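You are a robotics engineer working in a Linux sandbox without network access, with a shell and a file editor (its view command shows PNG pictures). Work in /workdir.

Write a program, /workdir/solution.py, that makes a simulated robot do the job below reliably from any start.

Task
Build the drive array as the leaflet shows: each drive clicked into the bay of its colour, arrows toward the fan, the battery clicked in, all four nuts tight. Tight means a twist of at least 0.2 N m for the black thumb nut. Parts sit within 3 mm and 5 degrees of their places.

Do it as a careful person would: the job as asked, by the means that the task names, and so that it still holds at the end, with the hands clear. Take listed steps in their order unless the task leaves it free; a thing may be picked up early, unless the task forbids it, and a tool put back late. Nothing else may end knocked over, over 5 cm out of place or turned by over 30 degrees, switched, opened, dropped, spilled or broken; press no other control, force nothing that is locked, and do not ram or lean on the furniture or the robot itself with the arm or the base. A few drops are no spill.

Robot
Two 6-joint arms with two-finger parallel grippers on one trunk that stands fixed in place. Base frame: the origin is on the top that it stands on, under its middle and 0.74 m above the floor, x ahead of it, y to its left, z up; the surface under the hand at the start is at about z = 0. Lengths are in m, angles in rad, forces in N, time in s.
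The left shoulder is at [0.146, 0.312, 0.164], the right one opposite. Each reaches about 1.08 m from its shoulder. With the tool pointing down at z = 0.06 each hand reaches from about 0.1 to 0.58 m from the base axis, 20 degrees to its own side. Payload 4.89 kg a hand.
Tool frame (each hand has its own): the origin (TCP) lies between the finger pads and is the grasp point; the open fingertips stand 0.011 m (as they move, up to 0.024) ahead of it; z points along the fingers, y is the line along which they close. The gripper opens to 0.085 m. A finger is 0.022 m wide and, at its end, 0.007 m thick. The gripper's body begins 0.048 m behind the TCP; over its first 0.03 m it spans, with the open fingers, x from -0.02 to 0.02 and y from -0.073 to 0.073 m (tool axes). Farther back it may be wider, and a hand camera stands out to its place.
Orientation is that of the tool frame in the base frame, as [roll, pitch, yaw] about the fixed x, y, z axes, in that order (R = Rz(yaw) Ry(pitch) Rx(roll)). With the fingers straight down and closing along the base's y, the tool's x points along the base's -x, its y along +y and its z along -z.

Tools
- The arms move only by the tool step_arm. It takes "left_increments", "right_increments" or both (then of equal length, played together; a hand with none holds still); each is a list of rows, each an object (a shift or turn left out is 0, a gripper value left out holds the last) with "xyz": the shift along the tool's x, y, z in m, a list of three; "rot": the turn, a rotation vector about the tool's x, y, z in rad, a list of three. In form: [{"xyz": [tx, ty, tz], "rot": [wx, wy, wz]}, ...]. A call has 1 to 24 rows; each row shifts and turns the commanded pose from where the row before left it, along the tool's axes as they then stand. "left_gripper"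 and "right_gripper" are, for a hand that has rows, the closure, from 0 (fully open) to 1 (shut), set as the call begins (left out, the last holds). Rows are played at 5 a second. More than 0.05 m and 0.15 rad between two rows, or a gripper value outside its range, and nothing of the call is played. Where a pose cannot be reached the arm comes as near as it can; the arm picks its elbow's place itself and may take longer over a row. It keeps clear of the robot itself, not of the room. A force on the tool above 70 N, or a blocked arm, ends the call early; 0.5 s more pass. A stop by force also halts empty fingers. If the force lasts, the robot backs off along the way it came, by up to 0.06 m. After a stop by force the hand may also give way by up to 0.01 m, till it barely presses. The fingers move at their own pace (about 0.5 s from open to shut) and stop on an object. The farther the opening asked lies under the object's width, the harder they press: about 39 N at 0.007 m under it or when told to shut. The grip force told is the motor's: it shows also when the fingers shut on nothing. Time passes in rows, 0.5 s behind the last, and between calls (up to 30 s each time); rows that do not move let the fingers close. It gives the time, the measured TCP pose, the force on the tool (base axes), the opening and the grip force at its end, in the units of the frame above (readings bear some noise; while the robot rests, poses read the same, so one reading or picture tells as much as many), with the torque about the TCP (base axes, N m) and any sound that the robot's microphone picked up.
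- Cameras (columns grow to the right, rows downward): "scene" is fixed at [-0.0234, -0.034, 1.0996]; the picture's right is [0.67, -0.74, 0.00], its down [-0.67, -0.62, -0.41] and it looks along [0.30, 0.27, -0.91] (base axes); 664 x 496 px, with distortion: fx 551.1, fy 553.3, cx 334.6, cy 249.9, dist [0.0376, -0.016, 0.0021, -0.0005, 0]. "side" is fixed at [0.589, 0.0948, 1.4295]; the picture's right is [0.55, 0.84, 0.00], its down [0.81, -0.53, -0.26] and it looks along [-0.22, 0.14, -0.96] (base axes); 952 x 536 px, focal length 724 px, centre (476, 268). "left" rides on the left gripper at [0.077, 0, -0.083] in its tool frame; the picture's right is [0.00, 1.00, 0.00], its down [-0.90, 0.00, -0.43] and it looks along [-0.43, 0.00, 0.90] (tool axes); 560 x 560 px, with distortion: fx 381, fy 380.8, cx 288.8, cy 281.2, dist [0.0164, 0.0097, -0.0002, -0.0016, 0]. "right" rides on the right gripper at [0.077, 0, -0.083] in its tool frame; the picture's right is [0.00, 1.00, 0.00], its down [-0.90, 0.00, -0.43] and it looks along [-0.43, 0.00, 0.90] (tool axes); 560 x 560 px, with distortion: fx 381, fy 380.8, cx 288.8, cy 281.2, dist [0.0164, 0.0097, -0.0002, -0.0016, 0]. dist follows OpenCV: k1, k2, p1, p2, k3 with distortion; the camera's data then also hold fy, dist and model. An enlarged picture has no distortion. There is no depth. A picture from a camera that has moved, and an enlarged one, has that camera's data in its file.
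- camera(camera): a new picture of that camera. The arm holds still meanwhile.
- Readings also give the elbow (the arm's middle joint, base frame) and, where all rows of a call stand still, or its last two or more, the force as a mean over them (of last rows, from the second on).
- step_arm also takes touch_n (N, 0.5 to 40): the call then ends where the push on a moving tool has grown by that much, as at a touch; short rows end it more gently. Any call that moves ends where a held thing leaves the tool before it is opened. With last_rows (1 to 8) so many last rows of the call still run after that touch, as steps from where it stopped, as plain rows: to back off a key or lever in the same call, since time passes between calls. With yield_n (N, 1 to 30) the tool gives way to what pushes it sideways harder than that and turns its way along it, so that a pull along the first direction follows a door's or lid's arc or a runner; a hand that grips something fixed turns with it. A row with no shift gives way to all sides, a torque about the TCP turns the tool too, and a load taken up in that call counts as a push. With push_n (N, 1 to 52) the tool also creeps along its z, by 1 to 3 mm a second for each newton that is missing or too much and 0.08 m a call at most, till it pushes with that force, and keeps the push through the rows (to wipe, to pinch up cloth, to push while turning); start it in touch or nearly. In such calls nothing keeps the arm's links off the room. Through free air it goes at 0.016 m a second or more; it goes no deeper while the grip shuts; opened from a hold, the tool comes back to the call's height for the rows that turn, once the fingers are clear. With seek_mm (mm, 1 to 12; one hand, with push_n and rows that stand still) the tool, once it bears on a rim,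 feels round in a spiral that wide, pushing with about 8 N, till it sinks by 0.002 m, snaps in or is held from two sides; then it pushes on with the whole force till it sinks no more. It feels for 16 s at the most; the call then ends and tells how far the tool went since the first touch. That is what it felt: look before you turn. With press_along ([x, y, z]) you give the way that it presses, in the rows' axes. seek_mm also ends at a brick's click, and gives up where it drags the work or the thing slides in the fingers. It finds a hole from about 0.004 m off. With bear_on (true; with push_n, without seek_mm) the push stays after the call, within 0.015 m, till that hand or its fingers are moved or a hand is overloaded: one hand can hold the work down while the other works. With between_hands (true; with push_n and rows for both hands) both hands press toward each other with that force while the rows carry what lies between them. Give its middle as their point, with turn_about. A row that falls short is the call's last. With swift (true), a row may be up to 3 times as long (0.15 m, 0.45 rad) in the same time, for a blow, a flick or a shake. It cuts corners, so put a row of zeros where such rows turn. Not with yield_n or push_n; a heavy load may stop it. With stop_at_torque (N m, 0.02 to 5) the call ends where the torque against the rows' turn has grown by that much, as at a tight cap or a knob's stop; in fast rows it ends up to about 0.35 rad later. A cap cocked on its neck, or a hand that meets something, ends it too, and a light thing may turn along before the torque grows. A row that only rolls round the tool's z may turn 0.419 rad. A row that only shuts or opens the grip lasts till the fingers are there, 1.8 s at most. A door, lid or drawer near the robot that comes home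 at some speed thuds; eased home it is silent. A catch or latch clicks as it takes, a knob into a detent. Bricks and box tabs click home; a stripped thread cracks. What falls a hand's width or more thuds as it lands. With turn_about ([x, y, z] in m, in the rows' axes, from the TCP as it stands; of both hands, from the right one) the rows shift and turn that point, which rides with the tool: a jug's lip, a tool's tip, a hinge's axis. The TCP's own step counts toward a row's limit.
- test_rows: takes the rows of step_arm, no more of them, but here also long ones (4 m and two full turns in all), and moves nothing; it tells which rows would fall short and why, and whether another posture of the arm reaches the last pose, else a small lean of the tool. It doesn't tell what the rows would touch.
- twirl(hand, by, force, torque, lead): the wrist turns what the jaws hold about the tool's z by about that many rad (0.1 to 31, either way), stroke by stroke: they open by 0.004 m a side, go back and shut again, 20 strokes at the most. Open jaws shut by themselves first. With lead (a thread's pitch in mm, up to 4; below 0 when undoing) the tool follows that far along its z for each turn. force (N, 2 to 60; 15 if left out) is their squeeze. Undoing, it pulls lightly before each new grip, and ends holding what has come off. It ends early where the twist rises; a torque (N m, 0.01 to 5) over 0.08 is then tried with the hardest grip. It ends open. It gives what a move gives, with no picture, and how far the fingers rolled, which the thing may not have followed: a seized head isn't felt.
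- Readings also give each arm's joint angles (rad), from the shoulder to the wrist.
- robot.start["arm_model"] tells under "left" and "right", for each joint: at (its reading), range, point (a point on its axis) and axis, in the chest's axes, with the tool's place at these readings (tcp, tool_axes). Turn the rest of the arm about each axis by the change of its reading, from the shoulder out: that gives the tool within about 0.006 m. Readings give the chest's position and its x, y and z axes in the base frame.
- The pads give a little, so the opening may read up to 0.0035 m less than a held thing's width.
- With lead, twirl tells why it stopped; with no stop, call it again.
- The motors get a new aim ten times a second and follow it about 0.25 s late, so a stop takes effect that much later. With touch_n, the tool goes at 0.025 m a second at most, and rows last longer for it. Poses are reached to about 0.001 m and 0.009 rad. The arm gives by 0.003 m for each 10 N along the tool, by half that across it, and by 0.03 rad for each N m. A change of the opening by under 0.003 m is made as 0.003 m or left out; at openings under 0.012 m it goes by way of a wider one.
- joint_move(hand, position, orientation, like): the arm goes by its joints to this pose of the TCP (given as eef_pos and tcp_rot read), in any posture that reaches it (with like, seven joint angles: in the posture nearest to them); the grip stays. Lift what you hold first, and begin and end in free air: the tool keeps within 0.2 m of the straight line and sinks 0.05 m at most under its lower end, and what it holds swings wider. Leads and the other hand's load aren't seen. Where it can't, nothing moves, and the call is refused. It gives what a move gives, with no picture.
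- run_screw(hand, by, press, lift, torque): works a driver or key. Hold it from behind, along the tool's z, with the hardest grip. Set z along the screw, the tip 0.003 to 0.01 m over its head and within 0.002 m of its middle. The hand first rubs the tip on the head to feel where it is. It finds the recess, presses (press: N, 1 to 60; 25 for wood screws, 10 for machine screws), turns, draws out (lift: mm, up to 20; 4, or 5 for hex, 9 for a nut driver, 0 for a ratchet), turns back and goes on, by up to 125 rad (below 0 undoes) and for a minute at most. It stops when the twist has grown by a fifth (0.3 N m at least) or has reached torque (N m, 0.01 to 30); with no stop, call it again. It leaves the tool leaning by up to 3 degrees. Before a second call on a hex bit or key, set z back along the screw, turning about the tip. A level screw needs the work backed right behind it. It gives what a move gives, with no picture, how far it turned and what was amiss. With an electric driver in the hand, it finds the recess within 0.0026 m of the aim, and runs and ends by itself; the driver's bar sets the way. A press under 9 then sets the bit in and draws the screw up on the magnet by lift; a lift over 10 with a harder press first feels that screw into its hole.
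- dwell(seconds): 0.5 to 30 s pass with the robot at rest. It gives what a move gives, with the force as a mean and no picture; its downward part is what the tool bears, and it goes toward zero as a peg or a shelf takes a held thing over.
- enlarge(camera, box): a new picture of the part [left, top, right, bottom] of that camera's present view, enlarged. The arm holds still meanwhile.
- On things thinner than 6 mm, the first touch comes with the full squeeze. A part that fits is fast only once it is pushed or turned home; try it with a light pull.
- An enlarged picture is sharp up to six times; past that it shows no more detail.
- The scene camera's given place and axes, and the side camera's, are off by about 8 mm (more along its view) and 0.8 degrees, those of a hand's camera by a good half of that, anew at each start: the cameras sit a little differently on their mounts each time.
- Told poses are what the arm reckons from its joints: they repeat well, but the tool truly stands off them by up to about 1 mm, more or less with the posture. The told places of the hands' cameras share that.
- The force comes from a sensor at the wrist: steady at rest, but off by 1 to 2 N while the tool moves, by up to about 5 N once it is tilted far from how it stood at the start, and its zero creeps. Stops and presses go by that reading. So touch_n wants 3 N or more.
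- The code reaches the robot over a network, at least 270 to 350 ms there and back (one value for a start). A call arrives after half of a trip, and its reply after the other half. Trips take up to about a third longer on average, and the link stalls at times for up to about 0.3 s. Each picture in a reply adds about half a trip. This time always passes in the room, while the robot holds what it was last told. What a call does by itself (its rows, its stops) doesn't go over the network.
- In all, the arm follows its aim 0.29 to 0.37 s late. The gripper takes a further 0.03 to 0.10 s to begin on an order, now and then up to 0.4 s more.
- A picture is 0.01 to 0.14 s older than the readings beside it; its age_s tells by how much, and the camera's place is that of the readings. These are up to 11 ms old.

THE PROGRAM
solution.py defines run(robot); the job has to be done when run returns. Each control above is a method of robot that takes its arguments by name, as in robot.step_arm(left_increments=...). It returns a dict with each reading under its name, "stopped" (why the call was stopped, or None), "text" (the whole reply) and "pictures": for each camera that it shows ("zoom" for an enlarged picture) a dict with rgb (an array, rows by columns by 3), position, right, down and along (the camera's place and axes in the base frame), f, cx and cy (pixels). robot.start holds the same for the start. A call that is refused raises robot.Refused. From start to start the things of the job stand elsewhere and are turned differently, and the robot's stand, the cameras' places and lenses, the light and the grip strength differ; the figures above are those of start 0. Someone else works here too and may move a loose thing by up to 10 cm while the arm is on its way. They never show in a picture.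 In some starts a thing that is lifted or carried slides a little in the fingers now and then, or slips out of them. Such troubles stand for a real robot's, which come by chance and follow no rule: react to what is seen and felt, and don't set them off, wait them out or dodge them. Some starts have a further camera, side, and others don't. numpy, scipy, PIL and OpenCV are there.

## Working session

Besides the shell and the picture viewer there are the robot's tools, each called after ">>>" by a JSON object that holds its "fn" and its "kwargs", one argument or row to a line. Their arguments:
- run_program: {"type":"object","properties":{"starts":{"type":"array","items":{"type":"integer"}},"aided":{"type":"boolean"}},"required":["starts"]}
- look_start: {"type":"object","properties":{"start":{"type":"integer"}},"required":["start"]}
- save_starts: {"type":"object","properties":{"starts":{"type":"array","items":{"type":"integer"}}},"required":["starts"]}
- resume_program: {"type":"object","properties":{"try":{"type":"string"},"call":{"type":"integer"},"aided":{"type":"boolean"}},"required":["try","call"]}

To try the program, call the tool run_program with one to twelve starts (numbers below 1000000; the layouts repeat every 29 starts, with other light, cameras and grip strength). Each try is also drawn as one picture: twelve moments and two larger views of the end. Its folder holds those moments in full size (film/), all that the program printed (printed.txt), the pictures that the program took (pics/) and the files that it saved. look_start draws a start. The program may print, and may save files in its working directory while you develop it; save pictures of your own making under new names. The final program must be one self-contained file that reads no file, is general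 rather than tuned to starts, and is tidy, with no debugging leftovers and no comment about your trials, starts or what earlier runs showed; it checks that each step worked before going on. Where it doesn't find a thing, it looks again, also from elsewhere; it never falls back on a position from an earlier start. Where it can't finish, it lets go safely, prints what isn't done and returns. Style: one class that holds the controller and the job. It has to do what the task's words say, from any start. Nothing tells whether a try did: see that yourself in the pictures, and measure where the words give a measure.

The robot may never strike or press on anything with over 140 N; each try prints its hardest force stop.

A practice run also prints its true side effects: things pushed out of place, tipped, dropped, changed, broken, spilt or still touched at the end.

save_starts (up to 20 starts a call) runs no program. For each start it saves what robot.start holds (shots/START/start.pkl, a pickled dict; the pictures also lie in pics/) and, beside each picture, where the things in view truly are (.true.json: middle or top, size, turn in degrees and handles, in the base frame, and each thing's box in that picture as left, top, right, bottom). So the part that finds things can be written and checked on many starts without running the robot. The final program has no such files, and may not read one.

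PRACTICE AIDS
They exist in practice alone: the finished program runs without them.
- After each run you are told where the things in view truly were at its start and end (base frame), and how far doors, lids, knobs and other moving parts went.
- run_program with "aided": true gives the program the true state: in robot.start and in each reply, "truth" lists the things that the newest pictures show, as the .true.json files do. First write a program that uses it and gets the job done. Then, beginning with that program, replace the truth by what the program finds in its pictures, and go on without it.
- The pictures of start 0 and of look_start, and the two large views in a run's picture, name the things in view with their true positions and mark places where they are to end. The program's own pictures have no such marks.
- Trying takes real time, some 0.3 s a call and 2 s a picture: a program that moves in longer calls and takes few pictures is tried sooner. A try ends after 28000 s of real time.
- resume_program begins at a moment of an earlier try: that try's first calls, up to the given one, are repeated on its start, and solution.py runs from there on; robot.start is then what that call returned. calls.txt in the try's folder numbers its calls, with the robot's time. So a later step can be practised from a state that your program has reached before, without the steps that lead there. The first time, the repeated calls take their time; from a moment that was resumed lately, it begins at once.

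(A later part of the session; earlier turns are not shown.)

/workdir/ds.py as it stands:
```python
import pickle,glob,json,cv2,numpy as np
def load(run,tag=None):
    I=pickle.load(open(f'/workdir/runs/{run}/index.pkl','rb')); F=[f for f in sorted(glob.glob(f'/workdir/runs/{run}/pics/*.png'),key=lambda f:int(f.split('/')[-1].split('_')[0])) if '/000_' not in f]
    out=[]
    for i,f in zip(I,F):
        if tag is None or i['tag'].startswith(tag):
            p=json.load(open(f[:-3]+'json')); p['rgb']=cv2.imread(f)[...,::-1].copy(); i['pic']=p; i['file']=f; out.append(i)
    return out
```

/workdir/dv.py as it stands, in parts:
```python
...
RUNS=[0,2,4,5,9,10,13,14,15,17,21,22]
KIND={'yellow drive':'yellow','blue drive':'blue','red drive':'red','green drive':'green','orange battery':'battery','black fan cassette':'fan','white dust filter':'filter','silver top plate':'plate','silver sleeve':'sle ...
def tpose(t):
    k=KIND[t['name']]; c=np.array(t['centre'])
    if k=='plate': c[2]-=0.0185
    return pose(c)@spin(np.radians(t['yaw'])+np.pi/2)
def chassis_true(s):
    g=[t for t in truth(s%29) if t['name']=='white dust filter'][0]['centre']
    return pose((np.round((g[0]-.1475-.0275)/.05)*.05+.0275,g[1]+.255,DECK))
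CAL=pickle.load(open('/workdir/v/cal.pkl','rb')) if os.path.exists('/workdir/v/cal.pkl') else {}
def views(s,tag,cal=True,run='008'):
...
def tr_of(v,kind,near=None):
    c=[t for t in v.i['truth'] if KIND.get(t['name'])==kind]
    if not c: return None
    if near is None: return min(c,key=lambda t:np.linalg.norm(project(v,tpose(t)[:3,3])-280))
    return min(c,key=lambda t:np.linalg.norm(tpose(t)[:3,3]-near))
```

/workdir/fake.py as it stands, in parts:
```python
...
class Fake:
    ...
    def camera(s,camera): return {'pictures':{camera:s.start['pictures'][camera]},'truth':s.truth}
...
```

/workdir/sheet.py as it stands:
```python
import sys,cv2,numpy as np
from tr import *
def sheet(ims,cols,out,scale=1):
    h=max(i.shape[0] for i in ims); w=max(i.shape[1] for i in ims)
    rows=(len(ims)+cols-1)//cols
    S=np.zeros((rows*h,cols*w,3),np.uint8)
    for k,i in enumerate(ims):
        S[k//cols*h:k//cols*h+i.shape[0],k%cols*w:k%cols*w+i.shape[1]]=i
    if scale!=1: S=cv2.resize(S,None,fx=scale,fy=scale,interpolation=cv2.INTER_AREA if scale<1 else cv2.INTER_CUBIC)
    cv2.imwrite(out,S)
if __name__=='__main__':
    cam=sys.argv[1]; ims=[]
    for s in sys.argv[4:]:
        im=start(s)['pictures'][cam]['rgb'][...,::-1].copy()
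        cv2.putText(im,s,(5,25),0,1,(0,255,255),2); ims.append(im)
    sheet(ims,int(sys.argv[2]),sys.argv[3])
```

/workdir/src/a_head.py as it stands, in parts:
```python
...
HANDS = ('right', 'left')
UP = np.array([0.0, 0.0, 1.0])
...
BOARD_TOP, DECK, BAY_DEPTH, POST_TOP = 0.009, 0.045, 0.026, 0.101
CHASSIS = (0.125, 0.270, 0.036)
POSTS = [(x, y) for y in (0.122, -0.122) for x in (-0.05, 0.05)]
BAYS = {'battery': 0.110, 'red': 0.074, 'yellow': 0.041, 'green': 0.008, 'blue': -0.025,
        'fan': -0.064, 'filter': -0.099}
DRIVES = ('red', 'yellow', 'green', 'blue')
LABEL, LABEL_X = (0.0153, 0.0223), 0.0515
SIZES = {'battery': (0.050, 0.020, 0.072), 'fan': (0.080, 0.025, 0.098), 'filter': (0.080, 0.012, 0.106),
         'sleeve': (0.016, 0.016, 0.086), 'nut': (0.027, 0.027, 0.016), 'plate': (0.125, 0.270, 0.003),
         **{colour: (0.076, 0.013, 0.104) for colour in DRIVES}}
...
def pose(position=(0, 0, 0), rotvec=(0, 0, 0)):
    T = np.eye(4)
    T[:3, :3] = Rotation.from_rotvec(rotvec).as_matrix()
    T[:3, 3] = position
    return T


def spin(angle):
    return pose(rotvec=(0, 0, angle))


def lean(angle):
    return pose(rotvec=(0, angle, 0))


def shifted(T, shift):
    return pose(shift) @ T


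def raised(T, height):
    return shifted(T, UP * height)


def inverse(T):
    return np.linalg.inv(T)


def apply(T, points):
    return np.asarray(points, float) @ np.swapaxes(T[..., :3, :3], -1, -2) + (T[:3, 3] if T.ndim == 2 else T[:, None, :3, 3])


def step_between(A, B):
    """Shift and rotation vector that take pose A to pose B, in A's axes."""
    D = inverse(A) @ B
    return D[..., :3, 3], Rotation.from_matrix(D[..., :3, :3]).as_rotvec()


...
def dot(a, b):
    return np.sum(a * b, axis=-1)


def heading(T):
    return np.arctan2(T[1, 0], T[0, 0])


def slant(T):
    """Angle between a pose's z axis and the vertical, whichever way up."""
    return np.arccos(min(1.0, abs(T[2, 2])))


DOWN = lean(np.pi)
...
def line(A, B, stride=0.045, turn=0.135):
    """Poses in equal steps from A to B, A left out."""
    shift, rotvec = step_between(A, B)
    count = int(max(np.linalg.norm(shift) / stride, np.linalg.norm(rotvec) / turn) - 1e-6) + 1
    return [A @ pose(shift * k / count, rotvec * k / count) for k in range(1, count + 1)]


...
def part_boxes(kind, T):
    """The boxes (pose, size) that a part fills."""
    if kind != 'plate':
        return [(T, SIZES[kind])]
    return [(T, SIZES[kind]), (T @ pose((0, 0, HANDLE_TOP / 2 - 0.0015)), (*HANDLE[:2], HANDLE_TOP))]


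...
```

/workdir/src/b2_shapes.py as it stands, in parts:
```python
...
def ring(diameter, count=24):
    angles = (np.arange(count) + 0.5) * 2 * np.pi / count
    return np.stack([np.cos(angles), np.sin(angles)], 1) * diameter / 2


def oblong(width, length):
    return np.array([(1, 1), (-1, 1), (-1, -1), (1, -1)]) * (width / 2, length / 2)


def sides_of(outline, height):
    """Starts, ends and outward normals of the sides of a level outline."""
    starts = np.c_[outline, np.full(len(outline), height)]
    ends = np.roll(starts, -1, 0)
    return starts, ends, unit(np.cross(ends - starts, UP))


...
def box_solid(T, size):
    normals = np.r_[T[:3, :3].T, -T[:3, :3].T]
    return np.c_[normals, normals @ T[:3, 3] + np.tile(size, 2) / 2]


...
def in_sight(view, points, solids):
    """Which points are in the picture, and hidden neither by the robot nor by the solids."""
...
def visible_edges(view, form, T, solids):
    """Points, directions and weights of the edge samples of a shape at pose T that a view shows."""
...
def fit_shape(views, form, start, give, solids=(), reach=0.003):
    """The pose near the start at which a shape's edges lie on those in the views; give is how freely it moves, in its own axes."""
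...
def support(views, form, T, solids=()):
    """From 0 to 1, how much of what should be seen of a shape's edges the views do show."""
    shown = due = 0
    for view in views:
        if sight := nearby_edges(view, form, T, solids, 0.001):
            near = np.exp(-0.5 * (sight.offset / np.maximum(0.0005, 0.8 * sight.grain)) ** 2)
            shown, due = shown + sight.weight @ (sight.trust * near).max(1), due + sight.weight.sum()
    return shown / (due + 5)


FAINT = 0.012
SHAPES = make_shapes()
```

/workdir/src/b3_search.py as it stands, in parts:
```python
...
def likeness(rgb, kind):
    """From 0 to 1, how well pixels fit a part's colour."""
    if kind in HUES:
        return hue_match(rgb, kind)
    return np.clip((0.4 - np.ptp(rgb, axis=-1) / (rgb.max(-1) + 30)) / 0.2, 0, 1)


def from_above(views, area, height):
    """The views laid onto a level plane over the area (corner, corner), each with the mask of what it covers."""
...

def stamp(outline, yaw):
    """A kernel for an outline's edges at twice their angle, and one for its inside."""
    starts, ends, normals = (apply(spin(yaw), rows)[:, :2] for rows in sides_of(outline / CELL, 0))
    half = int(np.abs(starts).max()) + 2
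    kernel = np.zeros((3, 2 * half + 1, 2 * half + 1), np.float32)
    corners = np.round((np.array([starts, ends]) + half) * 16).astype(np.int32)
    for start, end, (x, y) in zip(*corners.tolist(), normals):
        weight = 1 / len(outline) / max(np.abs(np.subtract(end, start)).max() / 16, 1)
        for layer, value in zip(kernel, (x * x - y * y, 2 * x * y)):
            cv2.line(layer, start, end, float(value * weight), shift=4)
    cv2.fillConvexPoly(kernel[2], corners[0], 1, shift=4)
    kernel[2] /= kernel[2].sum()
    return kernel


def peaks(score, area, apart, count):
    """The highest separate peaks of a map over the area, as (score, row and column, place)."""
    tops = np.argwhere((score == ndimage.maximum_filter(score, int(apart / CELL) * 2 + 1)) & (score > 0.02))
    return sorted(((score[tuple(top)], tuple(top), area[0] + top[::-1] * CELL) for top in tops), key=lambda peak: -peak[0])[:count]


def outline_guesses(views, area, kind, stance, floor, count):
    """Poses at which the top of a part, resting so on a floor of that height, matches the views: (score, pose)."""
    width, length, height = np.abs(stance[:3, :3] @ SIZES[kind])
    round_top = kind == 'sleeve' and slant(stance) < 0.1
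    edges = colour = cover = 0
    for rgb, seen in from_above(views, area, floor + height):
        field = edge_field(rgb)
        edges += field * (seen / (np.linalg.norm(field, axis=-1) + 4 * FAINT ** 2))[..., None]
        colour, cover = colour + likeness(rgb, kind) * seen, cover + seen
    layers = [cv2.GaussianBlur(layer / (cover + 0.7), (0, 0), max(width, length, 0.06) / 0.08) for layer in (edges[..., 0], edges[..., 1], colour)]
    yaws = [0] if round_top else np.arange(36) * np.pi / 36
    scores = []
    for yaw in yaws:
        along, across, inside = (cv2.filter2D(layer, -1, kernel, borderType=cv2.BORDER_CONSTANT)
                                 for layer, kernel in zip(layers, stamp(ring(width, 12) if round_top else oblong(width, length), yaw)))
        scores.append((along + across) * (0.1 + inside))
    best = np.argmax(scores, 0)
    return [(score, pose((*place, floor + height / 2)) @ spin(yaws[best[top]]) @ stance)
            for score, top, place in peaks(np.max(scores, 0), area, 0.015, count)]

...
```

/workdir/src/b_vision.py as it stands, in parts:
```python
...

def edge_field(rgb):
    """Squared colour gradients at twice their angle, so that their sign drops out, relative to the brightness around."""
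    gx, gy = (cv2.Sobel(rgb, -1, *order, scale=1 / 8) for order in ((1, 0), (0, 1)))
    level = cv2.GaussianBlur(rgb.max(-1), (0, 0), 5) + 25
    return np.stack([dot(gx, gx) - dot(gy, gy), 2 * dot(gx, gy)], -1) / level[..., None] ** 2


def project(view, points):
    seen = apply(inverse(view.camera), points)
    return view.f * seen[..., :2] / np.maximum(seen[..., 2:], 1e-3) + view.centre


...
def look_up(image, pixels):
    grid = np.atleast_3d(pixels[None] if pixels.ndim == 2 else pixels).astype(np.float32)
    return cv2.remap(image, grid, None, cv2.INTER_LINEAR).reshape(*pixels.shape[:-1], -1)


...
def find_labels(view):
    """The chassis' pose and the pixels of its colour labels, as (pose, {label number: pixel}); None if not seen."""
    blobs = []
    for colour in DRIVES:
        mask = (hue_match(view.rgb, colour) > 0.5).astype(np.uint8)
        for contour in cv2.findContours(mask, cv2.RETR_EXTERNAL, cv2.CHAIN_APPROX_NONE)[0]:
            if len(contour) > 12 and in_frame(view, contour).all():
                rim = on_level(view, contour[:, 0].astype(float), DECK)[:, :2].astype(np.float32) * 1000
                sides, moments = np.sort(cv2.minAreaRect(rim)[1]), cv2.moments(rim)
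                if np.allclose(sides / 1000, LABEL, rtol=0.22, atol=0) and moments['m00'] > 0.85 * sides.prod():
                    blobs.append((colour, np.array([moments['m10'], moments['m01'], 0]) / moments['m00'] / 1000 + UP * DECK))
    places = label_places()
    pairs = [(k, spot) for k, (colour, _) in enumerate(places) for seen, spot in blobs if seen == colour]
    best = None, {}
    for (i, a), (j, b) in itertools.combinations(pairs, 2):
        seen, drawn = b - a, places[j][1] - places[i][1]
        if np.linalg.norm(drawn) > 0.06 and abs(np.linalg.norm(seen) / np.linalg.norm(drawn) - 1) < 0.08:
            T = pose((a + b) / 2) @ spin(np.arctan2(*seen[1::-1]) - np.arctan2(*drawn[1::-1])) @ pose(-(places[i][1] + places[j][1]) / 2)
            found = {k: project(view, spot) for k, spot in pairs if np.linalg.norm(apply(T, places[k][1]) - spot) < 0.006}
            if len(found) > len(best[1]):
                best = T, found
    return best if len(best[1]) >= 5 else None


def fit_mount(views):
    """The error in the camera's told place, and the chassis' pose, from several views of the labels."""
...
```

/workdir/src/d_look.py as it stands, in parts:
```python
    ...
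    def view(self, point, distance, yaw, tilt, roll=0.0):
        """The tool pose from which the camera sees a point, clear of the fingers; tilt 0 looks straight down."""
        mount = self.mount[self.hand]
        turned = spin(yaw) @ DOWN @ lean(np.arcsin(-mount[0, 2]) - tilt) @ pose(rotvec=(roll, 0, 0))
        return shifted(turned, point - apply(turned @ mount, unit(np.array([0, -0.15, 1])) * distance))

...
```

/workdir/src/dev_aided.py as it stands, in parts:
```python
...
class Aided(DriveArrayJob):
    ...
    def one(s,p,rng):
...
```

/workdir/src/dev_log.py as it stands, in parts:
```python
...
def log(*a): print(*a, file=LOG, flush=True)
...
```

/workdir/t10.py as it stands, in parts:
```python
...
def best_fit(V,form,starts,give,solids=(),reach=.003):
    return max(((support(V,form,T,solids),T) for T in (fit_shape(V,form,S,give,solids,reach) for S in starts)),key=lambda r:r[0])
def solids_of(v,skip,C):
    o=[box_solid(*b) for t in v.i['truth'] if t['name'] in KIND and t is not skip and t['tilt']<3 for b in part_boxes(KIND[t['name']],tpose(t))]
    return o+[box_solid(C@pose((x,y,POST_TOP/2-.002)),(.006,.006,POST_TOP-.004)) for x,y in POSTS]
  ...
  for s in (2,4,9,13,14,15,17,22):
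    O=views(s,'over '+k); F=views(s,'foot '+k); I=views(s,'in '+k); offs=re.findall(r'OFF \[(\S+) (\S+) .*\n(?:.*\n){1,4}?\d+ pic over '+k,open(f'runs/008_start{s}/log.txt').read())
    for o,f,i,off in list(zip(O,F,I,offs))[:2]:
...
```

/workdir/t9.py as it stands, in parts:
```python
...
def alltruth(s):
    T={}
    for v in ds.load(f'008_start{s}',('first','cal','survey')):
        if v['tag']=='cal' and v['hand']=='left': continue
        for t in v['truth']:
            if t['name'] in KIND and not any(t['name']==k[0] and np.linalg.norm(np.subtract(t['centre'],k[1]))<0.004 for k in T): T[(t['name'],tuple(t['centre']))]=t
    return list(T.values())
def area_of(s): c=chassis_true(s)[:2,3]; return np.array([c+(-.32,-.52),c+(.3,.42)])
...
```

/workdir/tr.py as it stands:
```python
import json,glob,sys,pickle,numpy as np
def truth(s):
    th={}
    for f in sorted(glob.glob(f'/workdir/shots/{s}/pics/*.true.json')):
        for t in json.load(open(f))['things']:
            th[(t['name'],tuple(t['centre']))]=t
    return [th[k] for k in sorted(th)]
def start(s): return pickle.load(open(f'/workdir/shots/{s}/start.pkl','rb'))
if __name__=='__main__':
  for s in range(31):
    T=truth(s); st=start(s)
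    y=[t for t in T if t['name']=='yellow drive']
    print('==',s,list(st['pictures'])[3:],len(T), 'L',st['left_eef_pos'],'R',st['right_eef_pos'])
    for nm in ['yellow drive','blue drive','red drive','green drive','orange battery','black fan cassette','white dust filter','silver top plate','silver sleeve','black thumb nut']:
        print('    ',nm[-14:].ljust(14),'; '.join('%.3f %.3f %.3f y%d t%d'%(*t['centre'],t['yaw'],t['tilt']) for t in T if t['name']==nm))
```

```bash
cd /workdir && cat > t11.py <<'E'
from t10 import *
res=[]
for s in RUNS:
    L=open(f'runs/008_start{s}/log.txt').read()
    for k in sys.argv[1:]:
        for o in views(s,'over '+k):
            seg=L[L.index('%d pic over'%o.i['n']):]; seg=seg[:seg.index(' pic in ')]; 
            t=tr_of(o,k,o.i['tool'][:3,3]); C0=chassis_true(s)
            if t is None or (s in(0,5,10,21) and k not in('battery','yellow')): continue
            T0=tpose(t); sol=solids_of(o,t,C0)
            if k=='nut': T0=T0@spin(np.pi/12)
            if k=='sleeve': T0[:3,:3]=(o.i['tool']@DOWN)[:3,:3]
            sp,T=best_fit([o],SHAPES[k],[raised(T0,d) for d in (0,-.004,-.008)],[.002,.002,.004,.01,.02,.01],sol+[box_solid(C0@pose((0,0,-.018)),CHASSIS)],.002)
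            sc,C=best_fit([o],SHAPES['chassis'],[C0],[.002,.002,.0007,.004,.004,.02],sol+[box_solid(*b) for b in part_boxes(k,T)],.002)
            R=inverse(C)@T; foot=apply(R,(0,0,-SIZES[k][2]/2))
            home=np.array([0,BAYS.get(k,0),0.]) if k not in('sleeve','nut') else np.r_[np.sign(foot[:2])*POSTS[1],0]
            d=(o.i['tool'][:3,:3].T@C[:3,:3]@((foot-home)*[1,1,0]))[:2]*1000
            res.append((k,'SEEK' in seg,d,s,sp,sc))
for hit in (False,True):
    print('touched' if hit else 'free',' '.join('%s%d(%.1f,%.1f)'%(r[0][:2],r[3],*r[2]) for r in sorted(res,key=lambda r:r[2][0]) if r[1]==hit))
print(np.sort([r[4] for r in res])[:8]*100,np.sort([r[5] for r in res])[:8]*100)
E
python t11.py battery yellow blue red green fan filter; python t11.py sleeve
```

```text
free ba10(-0.8,1.1) re13(-0.5,-0.5) ba5(-0.4,-0.7) bl15(-0.4,0.5) fi22(-0.4,0.2) ba21(-0.3,-0.6) re4(-0.1,0.3) fi17(-0.1,0.9) gr22(-0.1,0.3) re15(-0.0,-0.4) bl22(-0.0,-0.7) ye0(-0.0,0.7) fi15(0.0,0.5) gr9(0.1,0.1) fa22(0.1,0.4) fi9(0.1,-1.5) ba4(0.1,-0.6) ye13(0.2,0.5) ye21(0.2,-1.1) ye17(0.3,-0.1) re22(0.4,-0.6) gr17(0.4,0.3) ba22(0.4,-0.1) re17(0.5,-0.5) fi13(0.7,-0.7) fi4(0.7,-0.2) ye4(0.7,0.4) bl14(0.7,0.3) fi2(0.8,0.2) ba2(0.9,-0.2) gr13(0.9,-0.5)
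touched ba14(-2.9,-0.6) gr4(-1.9,0.6) ba0(-1.8,2.0) fa15(-1.5,-2.4) gr2(-1.4,1.0) fa13(-1.2,0.3) ye15(-0.8,1.2) ba15(-0.6,-1.0) gr14(-0.2,-2.5) bl17(-0.1,-2.2) bl2(0.2,-2.6) gr15(0.2,1.2) re9(0.6,2.0) fa9(0.6,-1.7) ye2(0.7,1.8) ye9(0.7,2.0) ye10(1.1,-1.2) ye14(1.2,0.5) fi14(1.3,1.4) ye5(1.4,0.4) ba17(2.0,-1.3) bl4(2.1,-1.1) bl13(2.2,0.0) bl9(2.4,0.0) fa17(2.5,0.1) ye22(2.5,-0.1) fa14(2.5,-0.3) fa2(2.8,0.0) re2(3.0,-0.2) ba9(3.2,0.9)
[75.  75.8 76.4 77.2 77.3 77.5 77.6 77.8] [71.1 79.8 81.2 81.2 82.  82.3 83.3 83.3]
free sl13(-1.3,-1.2) sl2(-1.2,-0.5) sl2(-1.1,-1.0) sl2(-1.1,0.4) sl4(-1.0,-0.2) sl4(-0.8,-0.5) sl22(-0.6,-0.5) sl17(-0.3,-0.9) sl9(-0.3,-0.2) sl22(-0.2,-0.3) sl9(-0.1,-0.6) sl4(-0.1,-1.2) sl15(-0.0,0.3) sl14(0.0,0.6) sl13(0.0,-1.4) sl15(0.2,-1.6) sl9(0.3,-1.4) sl15(0.6,0.7) sl22(0.7,1.0) sl17(0.8,0.6) sl14(1.0,-0.5) sl9(1.1,0.9) sl13(1.5,-1.5) sl15(2.0,-0.3)
touched sl17(-2.7,0.2) sl13(-2.6,-1.7) sl22(-2.4,-0.6) sl17(-2.2,-1.4) sl4(-0.8,-2.2) sl2(1.1,2.6) sl14(2.1,0.4) sl14(2.3,0.1)
[68.4 72.6 74.4 74.5 75.1 75.3 76.3 76.8] [52.2 58.5 59.3 59.5 63.3 66.3 71.1 72.3]
```

```bash
cd /workdir && ls runs/003_start1/pics | head -30; ls pics | head; grep -l LOST runs/008*/log.txt; grep -B3 -A8 "left the tool" runs/008*/log.txt | cut -c1-200
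```

```text
000_left.json
000_left.png
000_right.json
000_right.png
000_scene.json
000_scene.png
000_side.json
000_side.png
005_left.json
005_left.png
006_zoom.json
006_zoom.png
007_zoom.json
007_zoom.png
008_zoom.json
008_zoom.png
009_zoom.json
009_zoom.png
011_left.json
011_left.png
012_zoom.json
012_zoom.png
015_left.json
015_left.png
019_right.json
019_right.png
020_scene.json
020_scene.png
runs/008_start14/log.txt
runs/008_start17/log.txt
runs/008_start14/log.txt-143 pic lift red
runs/008_start14/log.txt-INHAND lift red [0.0 -0.1 -0.4] -90.0 0
runs/008_start14/log.txt-OFF [-0.0 -0.0 0.0] home [274.3 264.0 125.1]
runs/008_start14/log.txt:144 step R 260s [291.8 393.6 227.6] [0.0 -14.8 0.2] F [0.0 0.4 -0.2] M [-30 0 -10] g0.0  stopped in row 5 (right hand): the held thing left the tool; the commanded pose is now
runs/008_start14/log.txt-145 step R 261s [291.9 393.4 227.7] [-0.2 -14.8 0.2] F [0.1 0.7 0.1] M [-80 -20 -20] g0.0  
runs/008_start14/log.txt-LOST False
runs/008_start14/log.txt-146 pic lost
runs/008_start14/log.txt-147 step R 264s [291.9 393.4 227.8] [-0.2 -14.8 0.2] F [0.1 0.7 0.1] M [-40 20 -20] g85.3 c=0.0 
runs/008_start14/log.txt-148 step R 266s [227.7 394.0 294.6] [-0.1 -19.7 0.2] F [0.3 0.5 0.2] M [-60 30 -40] g85.3  
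runs/008_start14/log.txt-149 pic lost
runs/008_start14/log.txt-MOVED red [-3.0 0.0 6.0] -91.0 12
runs/008_start14/log.txt-===== green [290.0 490.0 61.0] 0
```

```bash
cd /workdir && grep -B4 -A6 LOST runs/008_start17/log.txt | cut -c1-170; python -c "
from dv import *
ims=[cv2.imread('runs/003_start1/pics/%s.png'%n) for n in ('005_left','006_zoom','007_zoom','008_zoom')]+[v.i['pic']['rgb'][...,::-1] for v in views(14,'lost')]
sheet(ims,3,'v/a.png',0.9)"
```

```text
422 pic lift nut
SLID lift nut [82.3 8.9 -30.1] -88.0 0
OFF [-0.1 1.6 -0.0] home [327.4 19.5 161.3]
423 step L 795s [327.1 19.2 179.0] [-0.2 0.1 119.7] F [0.3 -0.3 0.3] M [30 40 10] g0.0  
LOST True
424 pic lost
425 step L 798s [327.1 19.1 179.0] [-0.1 0.1 119.7] F [0.2 -0.1 0.6] M [20 60 10] g85.2 c=0.0 
426 step L 800s [327.6 16.2 303.3] [0.0 -8.1 119.7] F [-0.6 0.2 1.4] M [-40 30 0] g85.2  
427 pic lost
MOVED nut [82.0 9.0 0.0] -88.0 0
cpu 22.70706093
```

View /workdir/v/a.png

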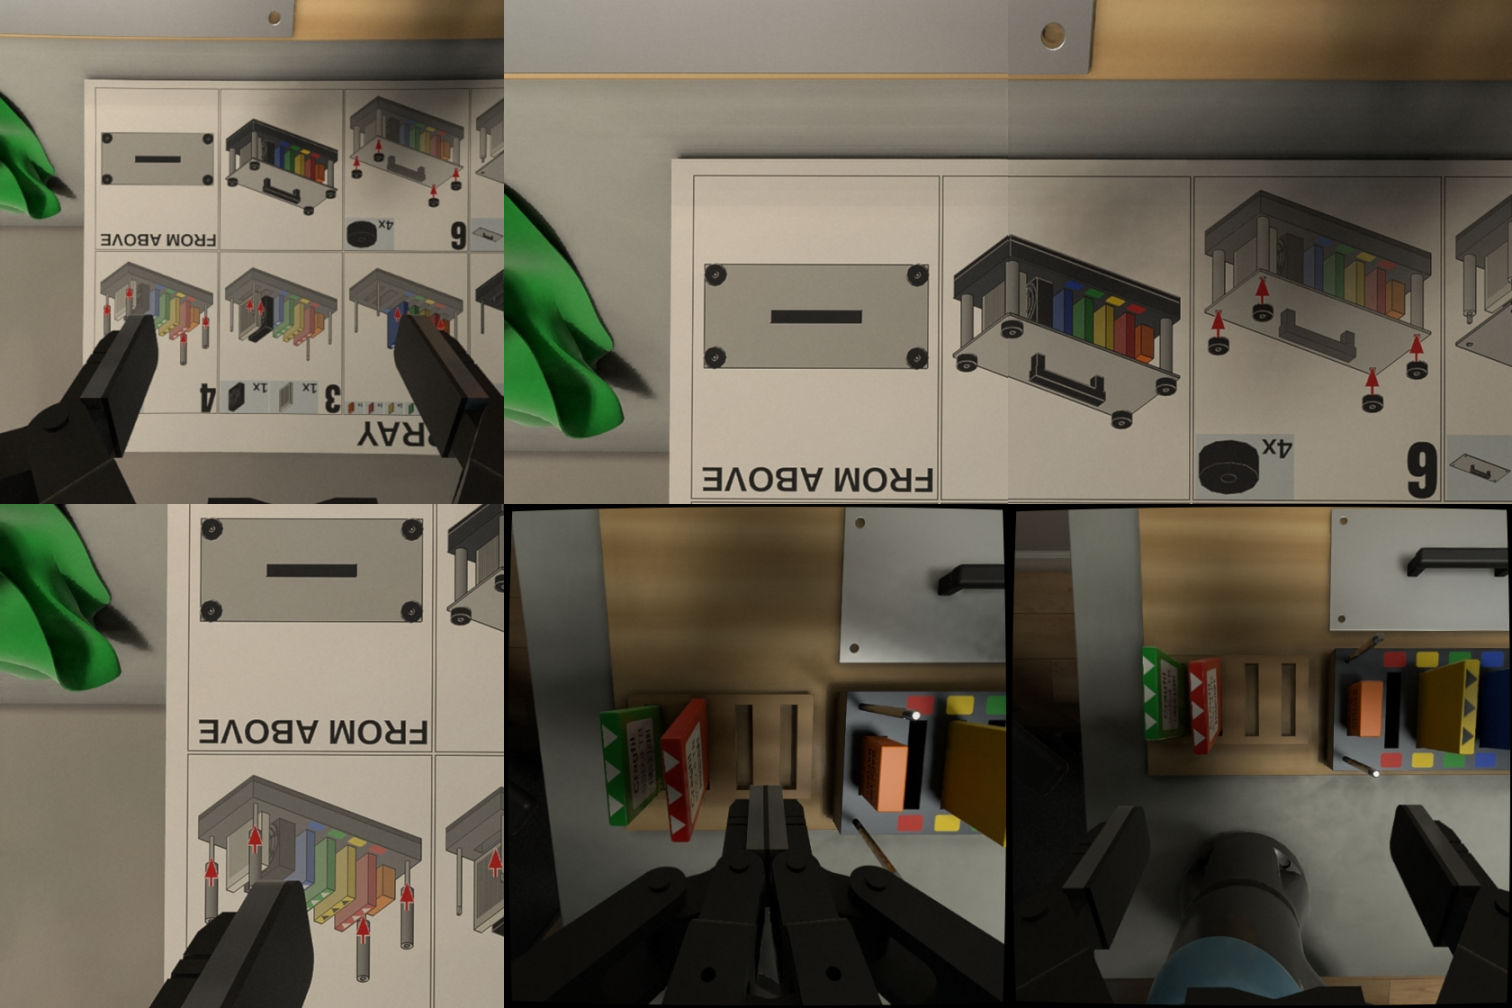

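```bash
cd /workdir && python - <<'E'
p='/workdir/src/b2_shapes.py'; s=open(p).read()
s=s.replace("    return shown / (due + 5)\n","""    return shown / (due + 5)


def best_fit(views, form, starts, give, solids=(), reach=0.003):
    \"\"\"The best supported of the fits from several starts, as (support, pose).\"\"\"
    fits = [fit_shape(views, form, start, give, solids, reach) for start in starts]
    scores = [support(views, form, T, solids) for T in fits]
    return max(scores), fits[np.argmax(scores)]
""")
open(p,'w').write(s)
p='/workdir/src/b3_search.py'; s=open(p).read()
a=s.index('def stamp'); 
s=s[:a]+'''def stamp(outline, yaw):
    """Kernels for an outline, given in cells: two for its edges at twice their angle, and one for its inside."""
    starts, ends, normals = (apply(spin(yaw), rows)[:, :2] for rows in sides_of(outline, 0))
    half = int(np.abs(starts).max()) + 2
    kernels = np.zeros((3, 2 * half + 1, 2 * half + 1), np.float32)
    corners = np.round((np.array([starts, ends]) + half) * 16).astype(np.int32)
    for start, end, (x, y) in zip(*corners.tolist(), normals):
        weight = 1 / len(outline) / max(np.abs(np.subtract(end, start)).max() / 16, 1)
        for kernel, value in zip(kernels, (x * x - y * y, 2 * x * y)):
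            cv2.line(kernel, start, end, float(value * weight), shift=4)
    cv2.fillConvexPoly(kernels[2], corners[0], 1, shift=4)
    kernels[2] /= kernels[2].sum()
    return kernels


def peaks(score, cell, count):
    """Rows and columns of a map's highest separate peaks."""
    tops = np.argwhere((score == ndimage.maximum_filter(score, int(0.014 / cell) * 2 + 1)) & (score > 0.05))
    return sorted(map(tuple, tops), key=lambda top: -score[top])[:count]


def outline_guesses(views, area, kind, stance, floor, count):
    """Poses at which the top of a part, resting so on a floor of that height, matches the views: (score, pose)."""
    width, length, height = np.abs(stance[:3, :3] @ SIZES[kind])
    circle = kind in ROUND and slant(stance) < 0.1
    edges = colour = cover = 0
    for rgb, seen in from_above(views, area, floor + height):
        field = edge_field(rgb)
        edges += field * (seen / (np.hypot(field[..., 0], field[..., 1]) + 4 * FAINT ** 2))[..., None]
        colour, cover = colour + likeness(rgb, kind) * seen, cover + seen
    skip = int(np.sqrt(max(width, length) / 0.012))
    layers = [cv2.GaussianBlur(layer / (cover + 0.7), (0, 0), 0.7 * skip)[::skip, ::skip] for layer in (edges[..., 0], edges[..., 1], colour)]
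    outline = (ring(width, 12) if circle else oblong(width, length)) / (CELL * skip)
    yaws, scores = [0] if circle else np.arange(36) * np.pi / 36, []
    for yaw in yaws:
        square, diagonal, inside = (cv2.filter2D(layer, -1, kernel, borderType=cv2.BORDER_CONSTANT) for layer, kernel in zip(layers, stamp(outline, yaw)))
        scores.append((square + diagonal) * (0.1 + inside))
    score, turn = np.max(scores, 0), np.argmax(scores, 0)
    return [(score[top], pose((*(area[0] + np.flip(top) * CELL * skip), floor + height / 2)) @ spin(yaws[turn[top]]) @ stance)
            for top in peaks(score, CELL * skip, count)]


def dark_spots(views, area, count):
    """Places where most views show a nut-sized dark spot on lighter ground: (score, pose)."""
    darkness = cover = 0
    for rgb, seen in from_above(views, area, 0.015):
        light = np.log(cv2.GaussianBlur(rgb.max(-1), (0, 0), 0.003 / CELL) + 10)
        around = np.sort([np.roll(light, shift, (0, 1)) for shift in np.round(ring(0.046, 12) / CELL).astype(int)], axis=0)[2]
        seen = cv2.erode(seen, np.ones((15, 15)))
        darkness, cover = darkness + np.clip(around - light, -0.2, 0.8) * likeness(rgb, 'nut') * seen, cover + seen
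    score = cv2.GaussianBlur(darkness / (cover + 0.7), (0, 0), 2)
    return [(score[top], pose((*(area[0] + np.flip(top) * CELL), 0.012))) for top in peaks(score, CELL, count)]


def distinct(found, apart):
    """The best of scored poses, with those left out that lie close to a better one."""
    kept = []
    for score, T in sorted(found, key=lambda item: -item[0]):
        if all(np.linalg.norm(T[:3, 3] - other[:3, 3]) > apart for _, other in kept):
            kept.append((score, T))
    return kept


def face_points(kind, T, axis, sign, spans):
    """A grid of points on one face of a part; spans are shares of the half size along the face's two axes."""
    grid = np.insert(np.array(list(itertools.product(*spans))), axis, sign, axis=1)
    return apply(T, grid * SIZES[kind] / 2)


def seen_mean(views, points, solids, measure):
    """The mean of a measure of (view, pixels) over the points that are in sight."""
    values = [measure(view, project(view, points[seen])) for view in views if (seen := in_sight(view, points, solids)).any()]
    return np.concatenate(values).mean() if values else 0


def colour_fits(views, kind, T, solids):
    axis = np.argmax(np.abs(T[2, :3]))
    points = face_points(kind, T, axis, np.sign(T[2, axis]), [np.linspace(-1, 1, 6) * (0.6 if kind in ROUND else 0.88)] * 2)
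    return seen_mean(views, points, solids, lambda view, pixels: likeness(look_up(view.rgb, pixels), kind)) > 0.3


def right_way(views, kind, T, solids):
    """Tells a part's top from its foot, which is bare of print, and which way a drive's arrows point."""
    if kind in BAYS and slant(T) > 0.6:
        band = 1 - np.linspace(0.005, 0.024, 12) / (SIZES[kind][2] / 2)
        busy = [sum(seen_mean([view for view in views if side * apply(inverse(T), view.camera[:3, 3])[1] > 0.05],
                              face_points(kind, T, 1, side, [np.linspace(-0.7, 0.7, 20), end * band]), solids,
                              lambda view, pixels: np.linalg.norm(look_up(view.edges, pixels), axis=-1) ** 0.5) for side in (-1, 1))
                for end in (1, -1)]
        T = T @ lean(np.pi * np.argmax(busy))
    elif kind != 'nut' and T[2, 2] < 0:
        T = T @ lean(np.pi)
    return max((T, T @ spin(np.pi)), key=lambda T: support(views, SHAPES[kind], T, solids)) if kind in DRIVES else T


def fit_nut(views, guess, solids):
    """The pose, whichever way it lies, of a nut near the guess: (support, pose)."""
    form, give = SHAPES['nut'], (0.006, 0.006, 0.006, 0.3, 0.3, 0.3)
    turns = [spin(2 * np.pi * k / count) @ lean(tilt) for tilt, count in ((0, 1), (0.4, 6), (0.9, 8), (1.57, 10), (2.3, 6), (np.pi, 1))
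             for k in range(count)]
    starts = [pose((*guess[:2, 3], height)) @ turn @ pose((0, 0, -0.002)) @ spin(twist)
              for turn in turns for height, twist in ((0.011, 0), (0.019, 0.26))]
    fits = sorted((best_fit(views, form, [start], give, solids, 0.005) for start in starts), key=lambda fit: -fit[0])
    flip = pose((0, 0, 0.004)) @ lean(np.pi)
    return best_fit(views, form, [T @ way @ spin(twist) for _, T in fits[:4] for way in (np.eye(4), flip) for twist in (0, 0.17, 0.35)],
                    give, solids, 0.002)


def nut_guesses(views, area, count):
    rounds = [guess for floor in (0, BOARD_TOP) for guess in outline_guesses(views, area, 'nut', np.eye(4), floor, count)]
    return distinct([(score * 1.5, T) for score, T in rounds] + dark_spots(views, area, count), 0.018)[:count]


def find_parts(views, area, kind, solids, anyhow):
    """Parts of a kind in the area, as (support, pose), the best first: those that stand on the table or the board, or those that lie anyhow."""
    stances, floors, tries, loose = [np.eye(4)], (0, BOARD_TOP), 3, 0.02
    if anyhow:
        stances += {'plate': [], 'sleeve': [lean(np.pi / 2)]}.get(kind, [lean(np.pi / 2), pose(rotvec=(np.pi / 2, 0, 0))])
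        floors, tries, loose = (0, BOARD_TOP, 0.02, 0.032, DECK, 0.06), 25, 0.15
    chance, found = np.random.default_rng(0), []
    for stance in stances:
        count = 6 if kind == 'sleeve' else 3
        guesses = [guess for floor in floors for guess in outline_guesses(views, area, kind, stance, floor, count)]
        for _, guess in distinct(guesses, 0.012)[:count + anyhow]:
            top = pose(guess[:3, 3] + UP * np.abs(stance[2, :3] @ SIZES[kind]) / 2)
            close = sorted(views, key=lambda view: np.linalg.norm(view.camera[:3, 3] - top[:3, 3]) + 9 * ~in_sight(view, top[None, :3, 3], solids)[0])[:4]
            starts = [top @ pose(chance.normal(0, 0.001 + 0.015 * loose, 3), chance.normal(0, (loose, loose, 0.03))) @ inverse(top) @ guess
                      for _ in range(tries)]
            give = (0.005, 0.005, 0.005, 1.5 * loose, 1.5 * loose, 0.2)
            T = right_way(close, kind, best_fit(close, SHAPES[kind], [guess] + starts, give, solids, 0.005)[1], solids)
            score, T = best_fit(close, SHAPES[kind], [T], give, solids, 0.002)
            if colour_fits(close, kind, T, solids):
                found.append((score, T))
    return distinct(found, 0.015 if kind == 'sleeve' else 0.03)


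CELL = 0.0015
ROUND = ('sleeve', 'nut')
'''
s=s.replace("    return np.clip((0.4 - np.ptp(rgb, axis=-1) / (rgb.max(-1) + 30)) / 0.2, 0, 1)","""    top = brightness(rgb)
    return np.clip((0.4 - (top + brightness(-rgb)) / (top + 30)) / 0.2, 0, 1)""").replace("rgb.max(-1)","brightness(rgb)")
open(p,'w').write(s)
p='/workdir/src/b_vision.py'; s=open(p).read()
s=s.replace("def edge_field","def brightness(rgb):\n    return np.maximum(np.maximum(rgb[..., 0], rgb[..., 1]), rgb[..., 2])\n\n\ndef edge_field").replace("rgb.max(-1)","brightness(rgb)")
open(p,'w').write(s)
p='/workdir/src/a_head.py'; s=open(p).read()
s=s.replace("    return np.sum(a * b, axis=-1)","    return np.einsum('...i,...i->...', a, b)")
open(p,'w').write(s)
E
cat > t12.py <<'E'
from t9 import *
for s in map(int,sys.argv[1:]):
    V=views(s,'survey'); A=area_of(s); TT=alltruth(s); out=[]; t0=time.time(); C=chassis_true(s); sol=[box_solid(C@pose((0,0,-.018)),CHASSIS)]
    for k in ('battery','yellow','blue','red','green','fan','filter','sleeve','plate','nut'):
        G=nut_guesses(V,A,12) if k=='nut' else find_parts(V,A,k,sol,s==4 and k=='fan')
        tp=[tpose(t) for t in TT if KIND[t['name']]==k]
        d=np.array([[np.linalg.norm((g[1]-p)[:2 if k=='nut' else 3,3]) for p in tp] for g in G]).reshape(len(G),len(tp))
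        good=[]
        for j in range(len(tp)):
            if len(G) and d[:,j].min()<.012:
                i=np.argmin(d[:,j]); good.append('%d(%.0f%s)'%(G[i][0]*100,d[i,j]*1000,'!' if k in DRIVES and G[i][1][1,1]<0.99 else ''))
            else: good.append('MISS')
        bad=[g[0] for g,dd in zip(G,d) if dd.min()>.012]
        out.append('%s %s/%s'%(k[:3],','.join(good),','.join('%d'%(100*b) for b in bad[:4 if k=='nut' else 1])))
    print(s,' | '.join(out),'%.0fs'%(time.time()-t0),flush=True)
E
export OMP_NUM_THREADS=1 OPENBLAS_NUM_THREADS=1; python t12.py 0 2 4 5 9 10 > v/o1.txt & python t12.py 13 14 15 17 21 22; wait; cat v/o1.txt
```

```text
13 bat 72(2)/21 | yel 72(2)/ | blu 76(2)/ | red 68(2)/ | gre 65(2)/16 | fan 66(2)/42 | fil 65(1)/45 | sle 84(1),82(1),77(1),79(2)/29 | pla 70(3)/60 | nut 87(0),71(1),85(1),72(2)/74,56,48,46 13s
14 bat 74(1)/16 | yel 68(2)/ | blu 61(2)/ | red 61(1)/25 | gre 58(2)/20 | fan 58(1)/43 | fil 58(1)/50 | sle 69(1),70(1),67(1),76(1)/30 | pla 72(2)/34 | nut 82(1),83(1),91(1),77(1)/69,57,51,46 13s
15 bat 83(1)/19 | yel 71(1)/ | blu 71(1)/ | red 70(1)/ | gre 64(2)/24 | fan 62(1)/45 | fil 60(1)/44 | sle 80(1),82(1),76(1),76(1)/34 | pla 79(1)/37 | nut 88(1),80(1),76(1),78(1)/72,57,53,48 14s
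17 bat 49(3)/31 | yel 56(5)/ | blu 51(5)/ | red 54(6)/ | gre 49(4)/23 | fan 44(3)/35 | fil 54(4)/44 | sle 44(4),44(3),41(3),48(4)/32 | pla 51(2)/36 | nut 77(2),73(1),63(4),82(2)/72,52,51,50 13s
21 bat 60(1)/25 | yel 66(1)/25 | blu 65(1)/ | red 62(1)/ | gre 54(1)/23 | fan 65(2)/45 | fil 62(1)/40 | sle 70(2),69(1),68(1),73(2)/36 | pla 71(3)/41 | nut 90(2),80(1),84(1),62(2)/66,53,49,46 13s
22 bat 53(3)/16 | yel 55(2)/ | blu 52(2)/ | red 52(2)/ | gre 47(2)/14 | fan 45(2)/43 | fil 49(1)/39 | sle 43(2),45(2),44(2),47(3)/36 | pla 60(2)/ | nut 67(2),90(4),85(3),69(1)/68,50,50,47 12s
0 bat 78(1)/23 | yel 74(1)/30 | blu 68(2)/ | red 70(0)/ | gre 65(1)/23 | fan 59(1)/46 | fil 65(1)/47 | sle 82(1),82(1),76(1),77(1)/29 | pla 76(1)/30 | nut 71(1),73(1),86(1),74(2)/63,54,53,44 12s
2 bat 68(1)/23 | yel 69(1)/ | blu 73(1)/ | red 66(1)/ | gre 63(1)/23 | fan 67(1)/36 | fil 62(1)/44 | sle 77(1),76(1),73(1),72(1)/37 | pla 73(2)/55 | nut 83(1),74(3),92(1),69(2)/74,60,51,51 13s
4 bat 56(2)/24 | yel 48(1)/ | blu 48(1)/ | red 43(2)/ | gre 46(2)/24 | fan 58(2)/42 | fil 41(3)/38 | sle 40(2),41(2),41(3),45(1)/31 | pla 56(2)/27 | nut 72(2),83(2),81(1),76(1)/59,54,46,44 26s
5 bat 76(1)/22 | yel 75(1)/29 | blu 70(1)/ | red 68(1)/ | gre 64(2)/23 | fan 66(1)/45 | fil 62(1)/50 | sle 79(1),79(1),75(1),75(1)/38 | pla 78(1)/ | nut 86(1),85(2),72(0),82(2)/74,50,48,48 12s
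9 bat 70(2)/16 | yel 74(1)/ | blu 72(1)/21 | red 71(1)/ | gre 64(2)/14 | fan 63(1)/48 | fil 62(2)/49 | sle 71(1),75(1),68(1),73(1)/35 | pla 75(1)/38 | nut 75(0),93(1),63(2),88(1)/73,60,50,49 12s
10 bat 69(2)/24 | yel 74(1)/26 | blu 68(1)/ | red 64(1)/ | gre 59(2)/13 | fan 67(1)/43 | fil 63(2)/49 | sle 77(1),76(0),76(0),75(1)/31 | pla 80(1)/38 | nut 62(2),82(2),65(1),77(1)/64,53,45,45 11s
```

```bash
cd /workdir && cat > t8.py <<'E'
from t9 import *
for s in (17,22,4,13):
    C=chassis_true(s); print(s,np.array(step_between(np.eye(4),CAL[s,'right'])).ravel()*1000)
    for tag in ('cal','survey'):
      o=[]
      for v in views(s,tag):
        if v.i['hand']!='right' or len(visible_edges(v,SHAPES['chassis'],C,())[0])<150: continue
        sp,T=best_fit([v],SHAPES['chassis'],[shifted(C,(a,b,0)) for a in(-.003,0,.003) for b in (-.003,0,.003)],[.005,.005,.005,.003,.003,.02],(),.004)
        o.append('%s%.1f'%((T-C)[:3,3]*1000,np.degrees(heading(T))))
      print('   ',' '.join(o))
E
python t8.py; python -c "
import json,glob
for s in (17,22,4,13):
    f=sorted(glob.glob(f'/workdir/runs/008_start{s}/pics/*right.json'))[2]; j=json.load(open(f)); print({k:j[k] for k in j if k not in('position','right','down','along')})"
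```

```text
17 [-3.5  0.6  0.1  1.1 -2.2  2.6]
    [ 0.6  1.4 -0.3]0.7 [ 0.6  1.4 -0.1]0.7 [0.6 1.2 0. ]0.7 [0.8 1.2 0.1]0.7 [ 0.6  1.3 -0.3]0.7 [ 0.5  1.3 -0.2]0.7
    [ 3.4 -0.6 -1.1]0.7 [ 1.4 -0.3 -0.2]0.7 [-1.1 -0.4 -0.1]0.7 [-3.   2.8 -0.1]0.6 [-0.6  2.7 -0.8]0.6 [ 1.5  2.7 -0.7]0.7
22 [-0.9  1.   6.3  2.  -6.1 -1.3]
    [-0.1 -0.9  0.3]0.5 [-0.3 -0.8 -0.2]0.5 [-0.2 -1.  -0. ]0.5 [-0.2 -0.9  0.4]0.5 [-0.3 -1.   0.1]0.5 [-0.3 -0.7  0.4]0.5
    [ 0.5 -2.2  0.3]0.5 [-1.6 -2.3 -0.6]0.6 [-2.4  0.2 -1.1]0.6 [-1.1 -0.2 -0.6]0.5 [ 0.3 -0.6  0.2]0.5
4 [  1.   -0.1 -10.2   1.8 -10.6  -0.4]
    [-0.4 -0.6 -0. ]-0.6 [-0.9 -0.6  0.1]-0.6 [-0.8 -0.7 -0.2]-0.6 [-0.7 -0.3  0.3]-0.6 [-0.7 -0.6 -0.2]-0.6 [-0.6 -0.4 -0. ]-0.6
    [-3.2  0.3 -0.4]-0.5 [-1.7  0.6 -0. ]-0.6 [-0.1  0.8 -0.9]-0.6 [ 2.4 -1.2 -0.7]-0.6 [ 0.5 -1.7 -0.7]-0.6 [-1.1 -1.6  0.1]-0.6 [-3.3 -2.   0.4]-0.5
13 [ 1.9 -5.5  0.9  2.1  3.5 -6.6]
    [ 0.8 -0.2  0.3]-0.1 [ 1.  -0.1  0.4]-0.0 [ 0.7 -0.3  0.9]-0.1 [ 0.9 -0.2  0.5]-0.1 [ 0.9 -0.2  0.6]-0.1 [ 0.9 -0.2  0.7]-0.1
    [-0.1 -0.6  0.3]-0.0 [-0.1  0.1  0.4]-0.0 [0.7 0.1 0.1]0.0 [1.2 0.7 1.2]-0.0 [1.2 0.3 0.6]-0.1 [ 1.3 -0.4  0.6]-0.1 [ 1.2 -1.   0.2]-0.1
{'f': 381.0, 'cx': 288.8, 'cy': 281.2, 'fy': 380.8, 'dist': [0.0164, 0.0097, -0.0002, -0.0016, 0], 'model': 'radial', 'age_s': 0.024}
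{'f': 381.0, 'cx': 288.8, 'cy': 281.2, 'fy': 380.8, 'dist': [0.0164, 0.0097, -0.0002, -0.0016, 0], 'model': 'radial', 'age_s': 0.043}
{'f': 381.0, 'cx': 288.8, 'cy': 281.2, 'fy': 380.8, 'dist': [0.0164, 0.0097, -0.0002, -0.0016, 0], 'model': 'radial', 'age_s': 0.115}
{'f': 381.0, 'cx': 288.8, 'cy': 281.2, 'fy': 380.8, 'dist': [0.0164, 0.0097, -0.0002, -0.0016, 0], 'model': 'radial', 'age_s': 0.023}
```

```bash
cd /workdir && python - <<'E'
p='/workdir/src/b_vision.py'; s=open(p).read()
s=s.replace("if np.allclose(sides / 1000, LABEL, rtol=0.22, atol=0) and moments['m00'] > 0.85 * sides.prod():","if np.allclose(sides / 1000 + grain, LABEL, rtol=0.2, atol=grain) and moments['m00'] > 0.75 * sides.prod():")
s=s.replace("    blobs = []\n","    blobs, grain = [], (view.camera[2, 3] - DECK) / view.f\n")
open(p,'w').write(s)
E
cat > t5.py <<'E'
from dv import *
for s in RUNS:
    V=views(s,('cal','first','survey'),False); f=find_labels(V[0])
    for h in HANDS:
        W=[v for v in V[1:] if v.i['hand']==h]
        if not W: continue
        t0=time.time(); r=fit_mount(W); CAL[s,h]=r[0]
        sh,ro=step_between(np.eye(4),r[0]); d=step_between(chassis_true(s),r[1])
        print(s,h[0],f and len(f[1]),''.join(str(len((find_labels(v) or (0,[]))[1])) for v in W),sh*1e3,ro*1e3,'ch',d[0]*1e3,np.degrees(d[1][2]).round(2),'res %.2f'%(r[2]*1e3))
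pickle.dump(CAL,open('v/cal.pkl','wb'))
E
python t5.py | grep ' r '; export OMP_NUM_THREADS=1 OPENBLAS_NUM_THREADS=1; python t12.py 4 21 > v/o1.txt & python t12.py 17 22; wait; cat v/o1.txt
```

```text
0 r None 8888880880000080 [1.3 4.3 0.1] [3.9 6.7 0.8] ch [ 0.2  0.5 -0.2] -0.02 res 0.09
2 r 6 8888885880000087 [-1.4 -2.5 -9.3] [9.1 4.4 2.5] ch [ 1.3 -0.3 -0. ] -0.07 res 0.13
4 r 6 8888885880000786 [ 0.9 -0.4 -9.6] [  1.5  -9.2 -10.3] ch [-0.5 -0.6  0.2] -0.0 res 0.15
5 r None 8888880880000780 [ 3.3 -1.1 -4.7] [6.2 2.2 0.2] ch [-0.2 -0.1 -0.3] 0.01 res 0.08
9 r 8 8888886780000786 [-0.8  0.9 -5. ] [ 1.3 -1.6  4.7] ch [0.5 0.7 0.7] 0.0 res 0.11
10 r None 8888880860000580 [ 5.2 -3.6  4. ] [11.5  0.4  0.6] ch [ 0.2  0.6 -0.6] 0.09 res 0.07
13 r 6 8888886880000087 [ 2.  -5.   1.6] [ 4.5  3.4 -7.5] ch [ 0.8 -0.2  0.6] -0.02 res 0.12
14 r 6 8888880880000780 [-1.3  5.1 -1.2] [-3.1  4.9  4.5] ch [-0.1 -0.   0.5] -0.02 res 0.10
15 r 5 8888887880000080 [-1.6  1.9  4.6] [-4.5  2.5 -4.5] ch [1.1 0.2 0.6] 0.05 res 0.08
17 r 6 8888886880000680 [-3.2  0.5  0.3] [ 0.8 -5.1 14.8] ch [0.3 1.4 0.1] -0.04 res 0.09
21 r None 8888880860000060 [-1.2 -1.5  1.2] [-2.6 -5.9  3.8] ch [ 1.4 -0.6  0.1] -0.02 res 0.10
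22 r None 8888880880000570 [-1.   0.8  6.4] [ 1.5 -7.1  7.7] ch [-0.5 -1.   0.5] 0.02 res 0.10
17 bat 71(2)/24 | yel 78(1)/ | blu 74(2)/ | red 75(2)/ | gre 69(2)/22 | fan 64(1)/44 | fil 65(1)/52 | sle 81(2),85(2),79(2),82(1)/34 | pla 80(1)/67 | nut 93(2),89(3),72(3),93(2)/77,54,53,48 13s
22 bat 80(1)/23 | yel 75(1)/25 | blu 74(1)/ | red 69(2)/ | gre 62(2)/16 | fan 72(1)/44 | fil 62(1)/46 | sle 83(2),83(2),79(2),80(2)/31 | pla 76(2)/ | nut 70(1),92(3),89(3),76(2)/71,53,51,48 13s
4 bat 74(2)/16 | yel 74(1)/ | blu 78(1)/ | red 71(1)/ | gre 66(1)/21 | fan 72(2)/55 | fil 61(1)/33 | sle 80(1),83(1),78(1),80(1)/31 | pla 78(1)/51 | nut 75(2),91(2),90(2),86(2)/60,56,51,46 26s
21 bat 69(2)/22 | yel 70(1)/ | blu 71(1)/ | red 67(1)/ | gre 60(1)/24 | fan 65(2)/47 | fil 62(2)/44 | sle 79(1),81(1),75(1),78(1)/36 | pla 81(2)/42 | nut 89(2),83(2),85(1),63(1)/67,57,51,46 12s
```

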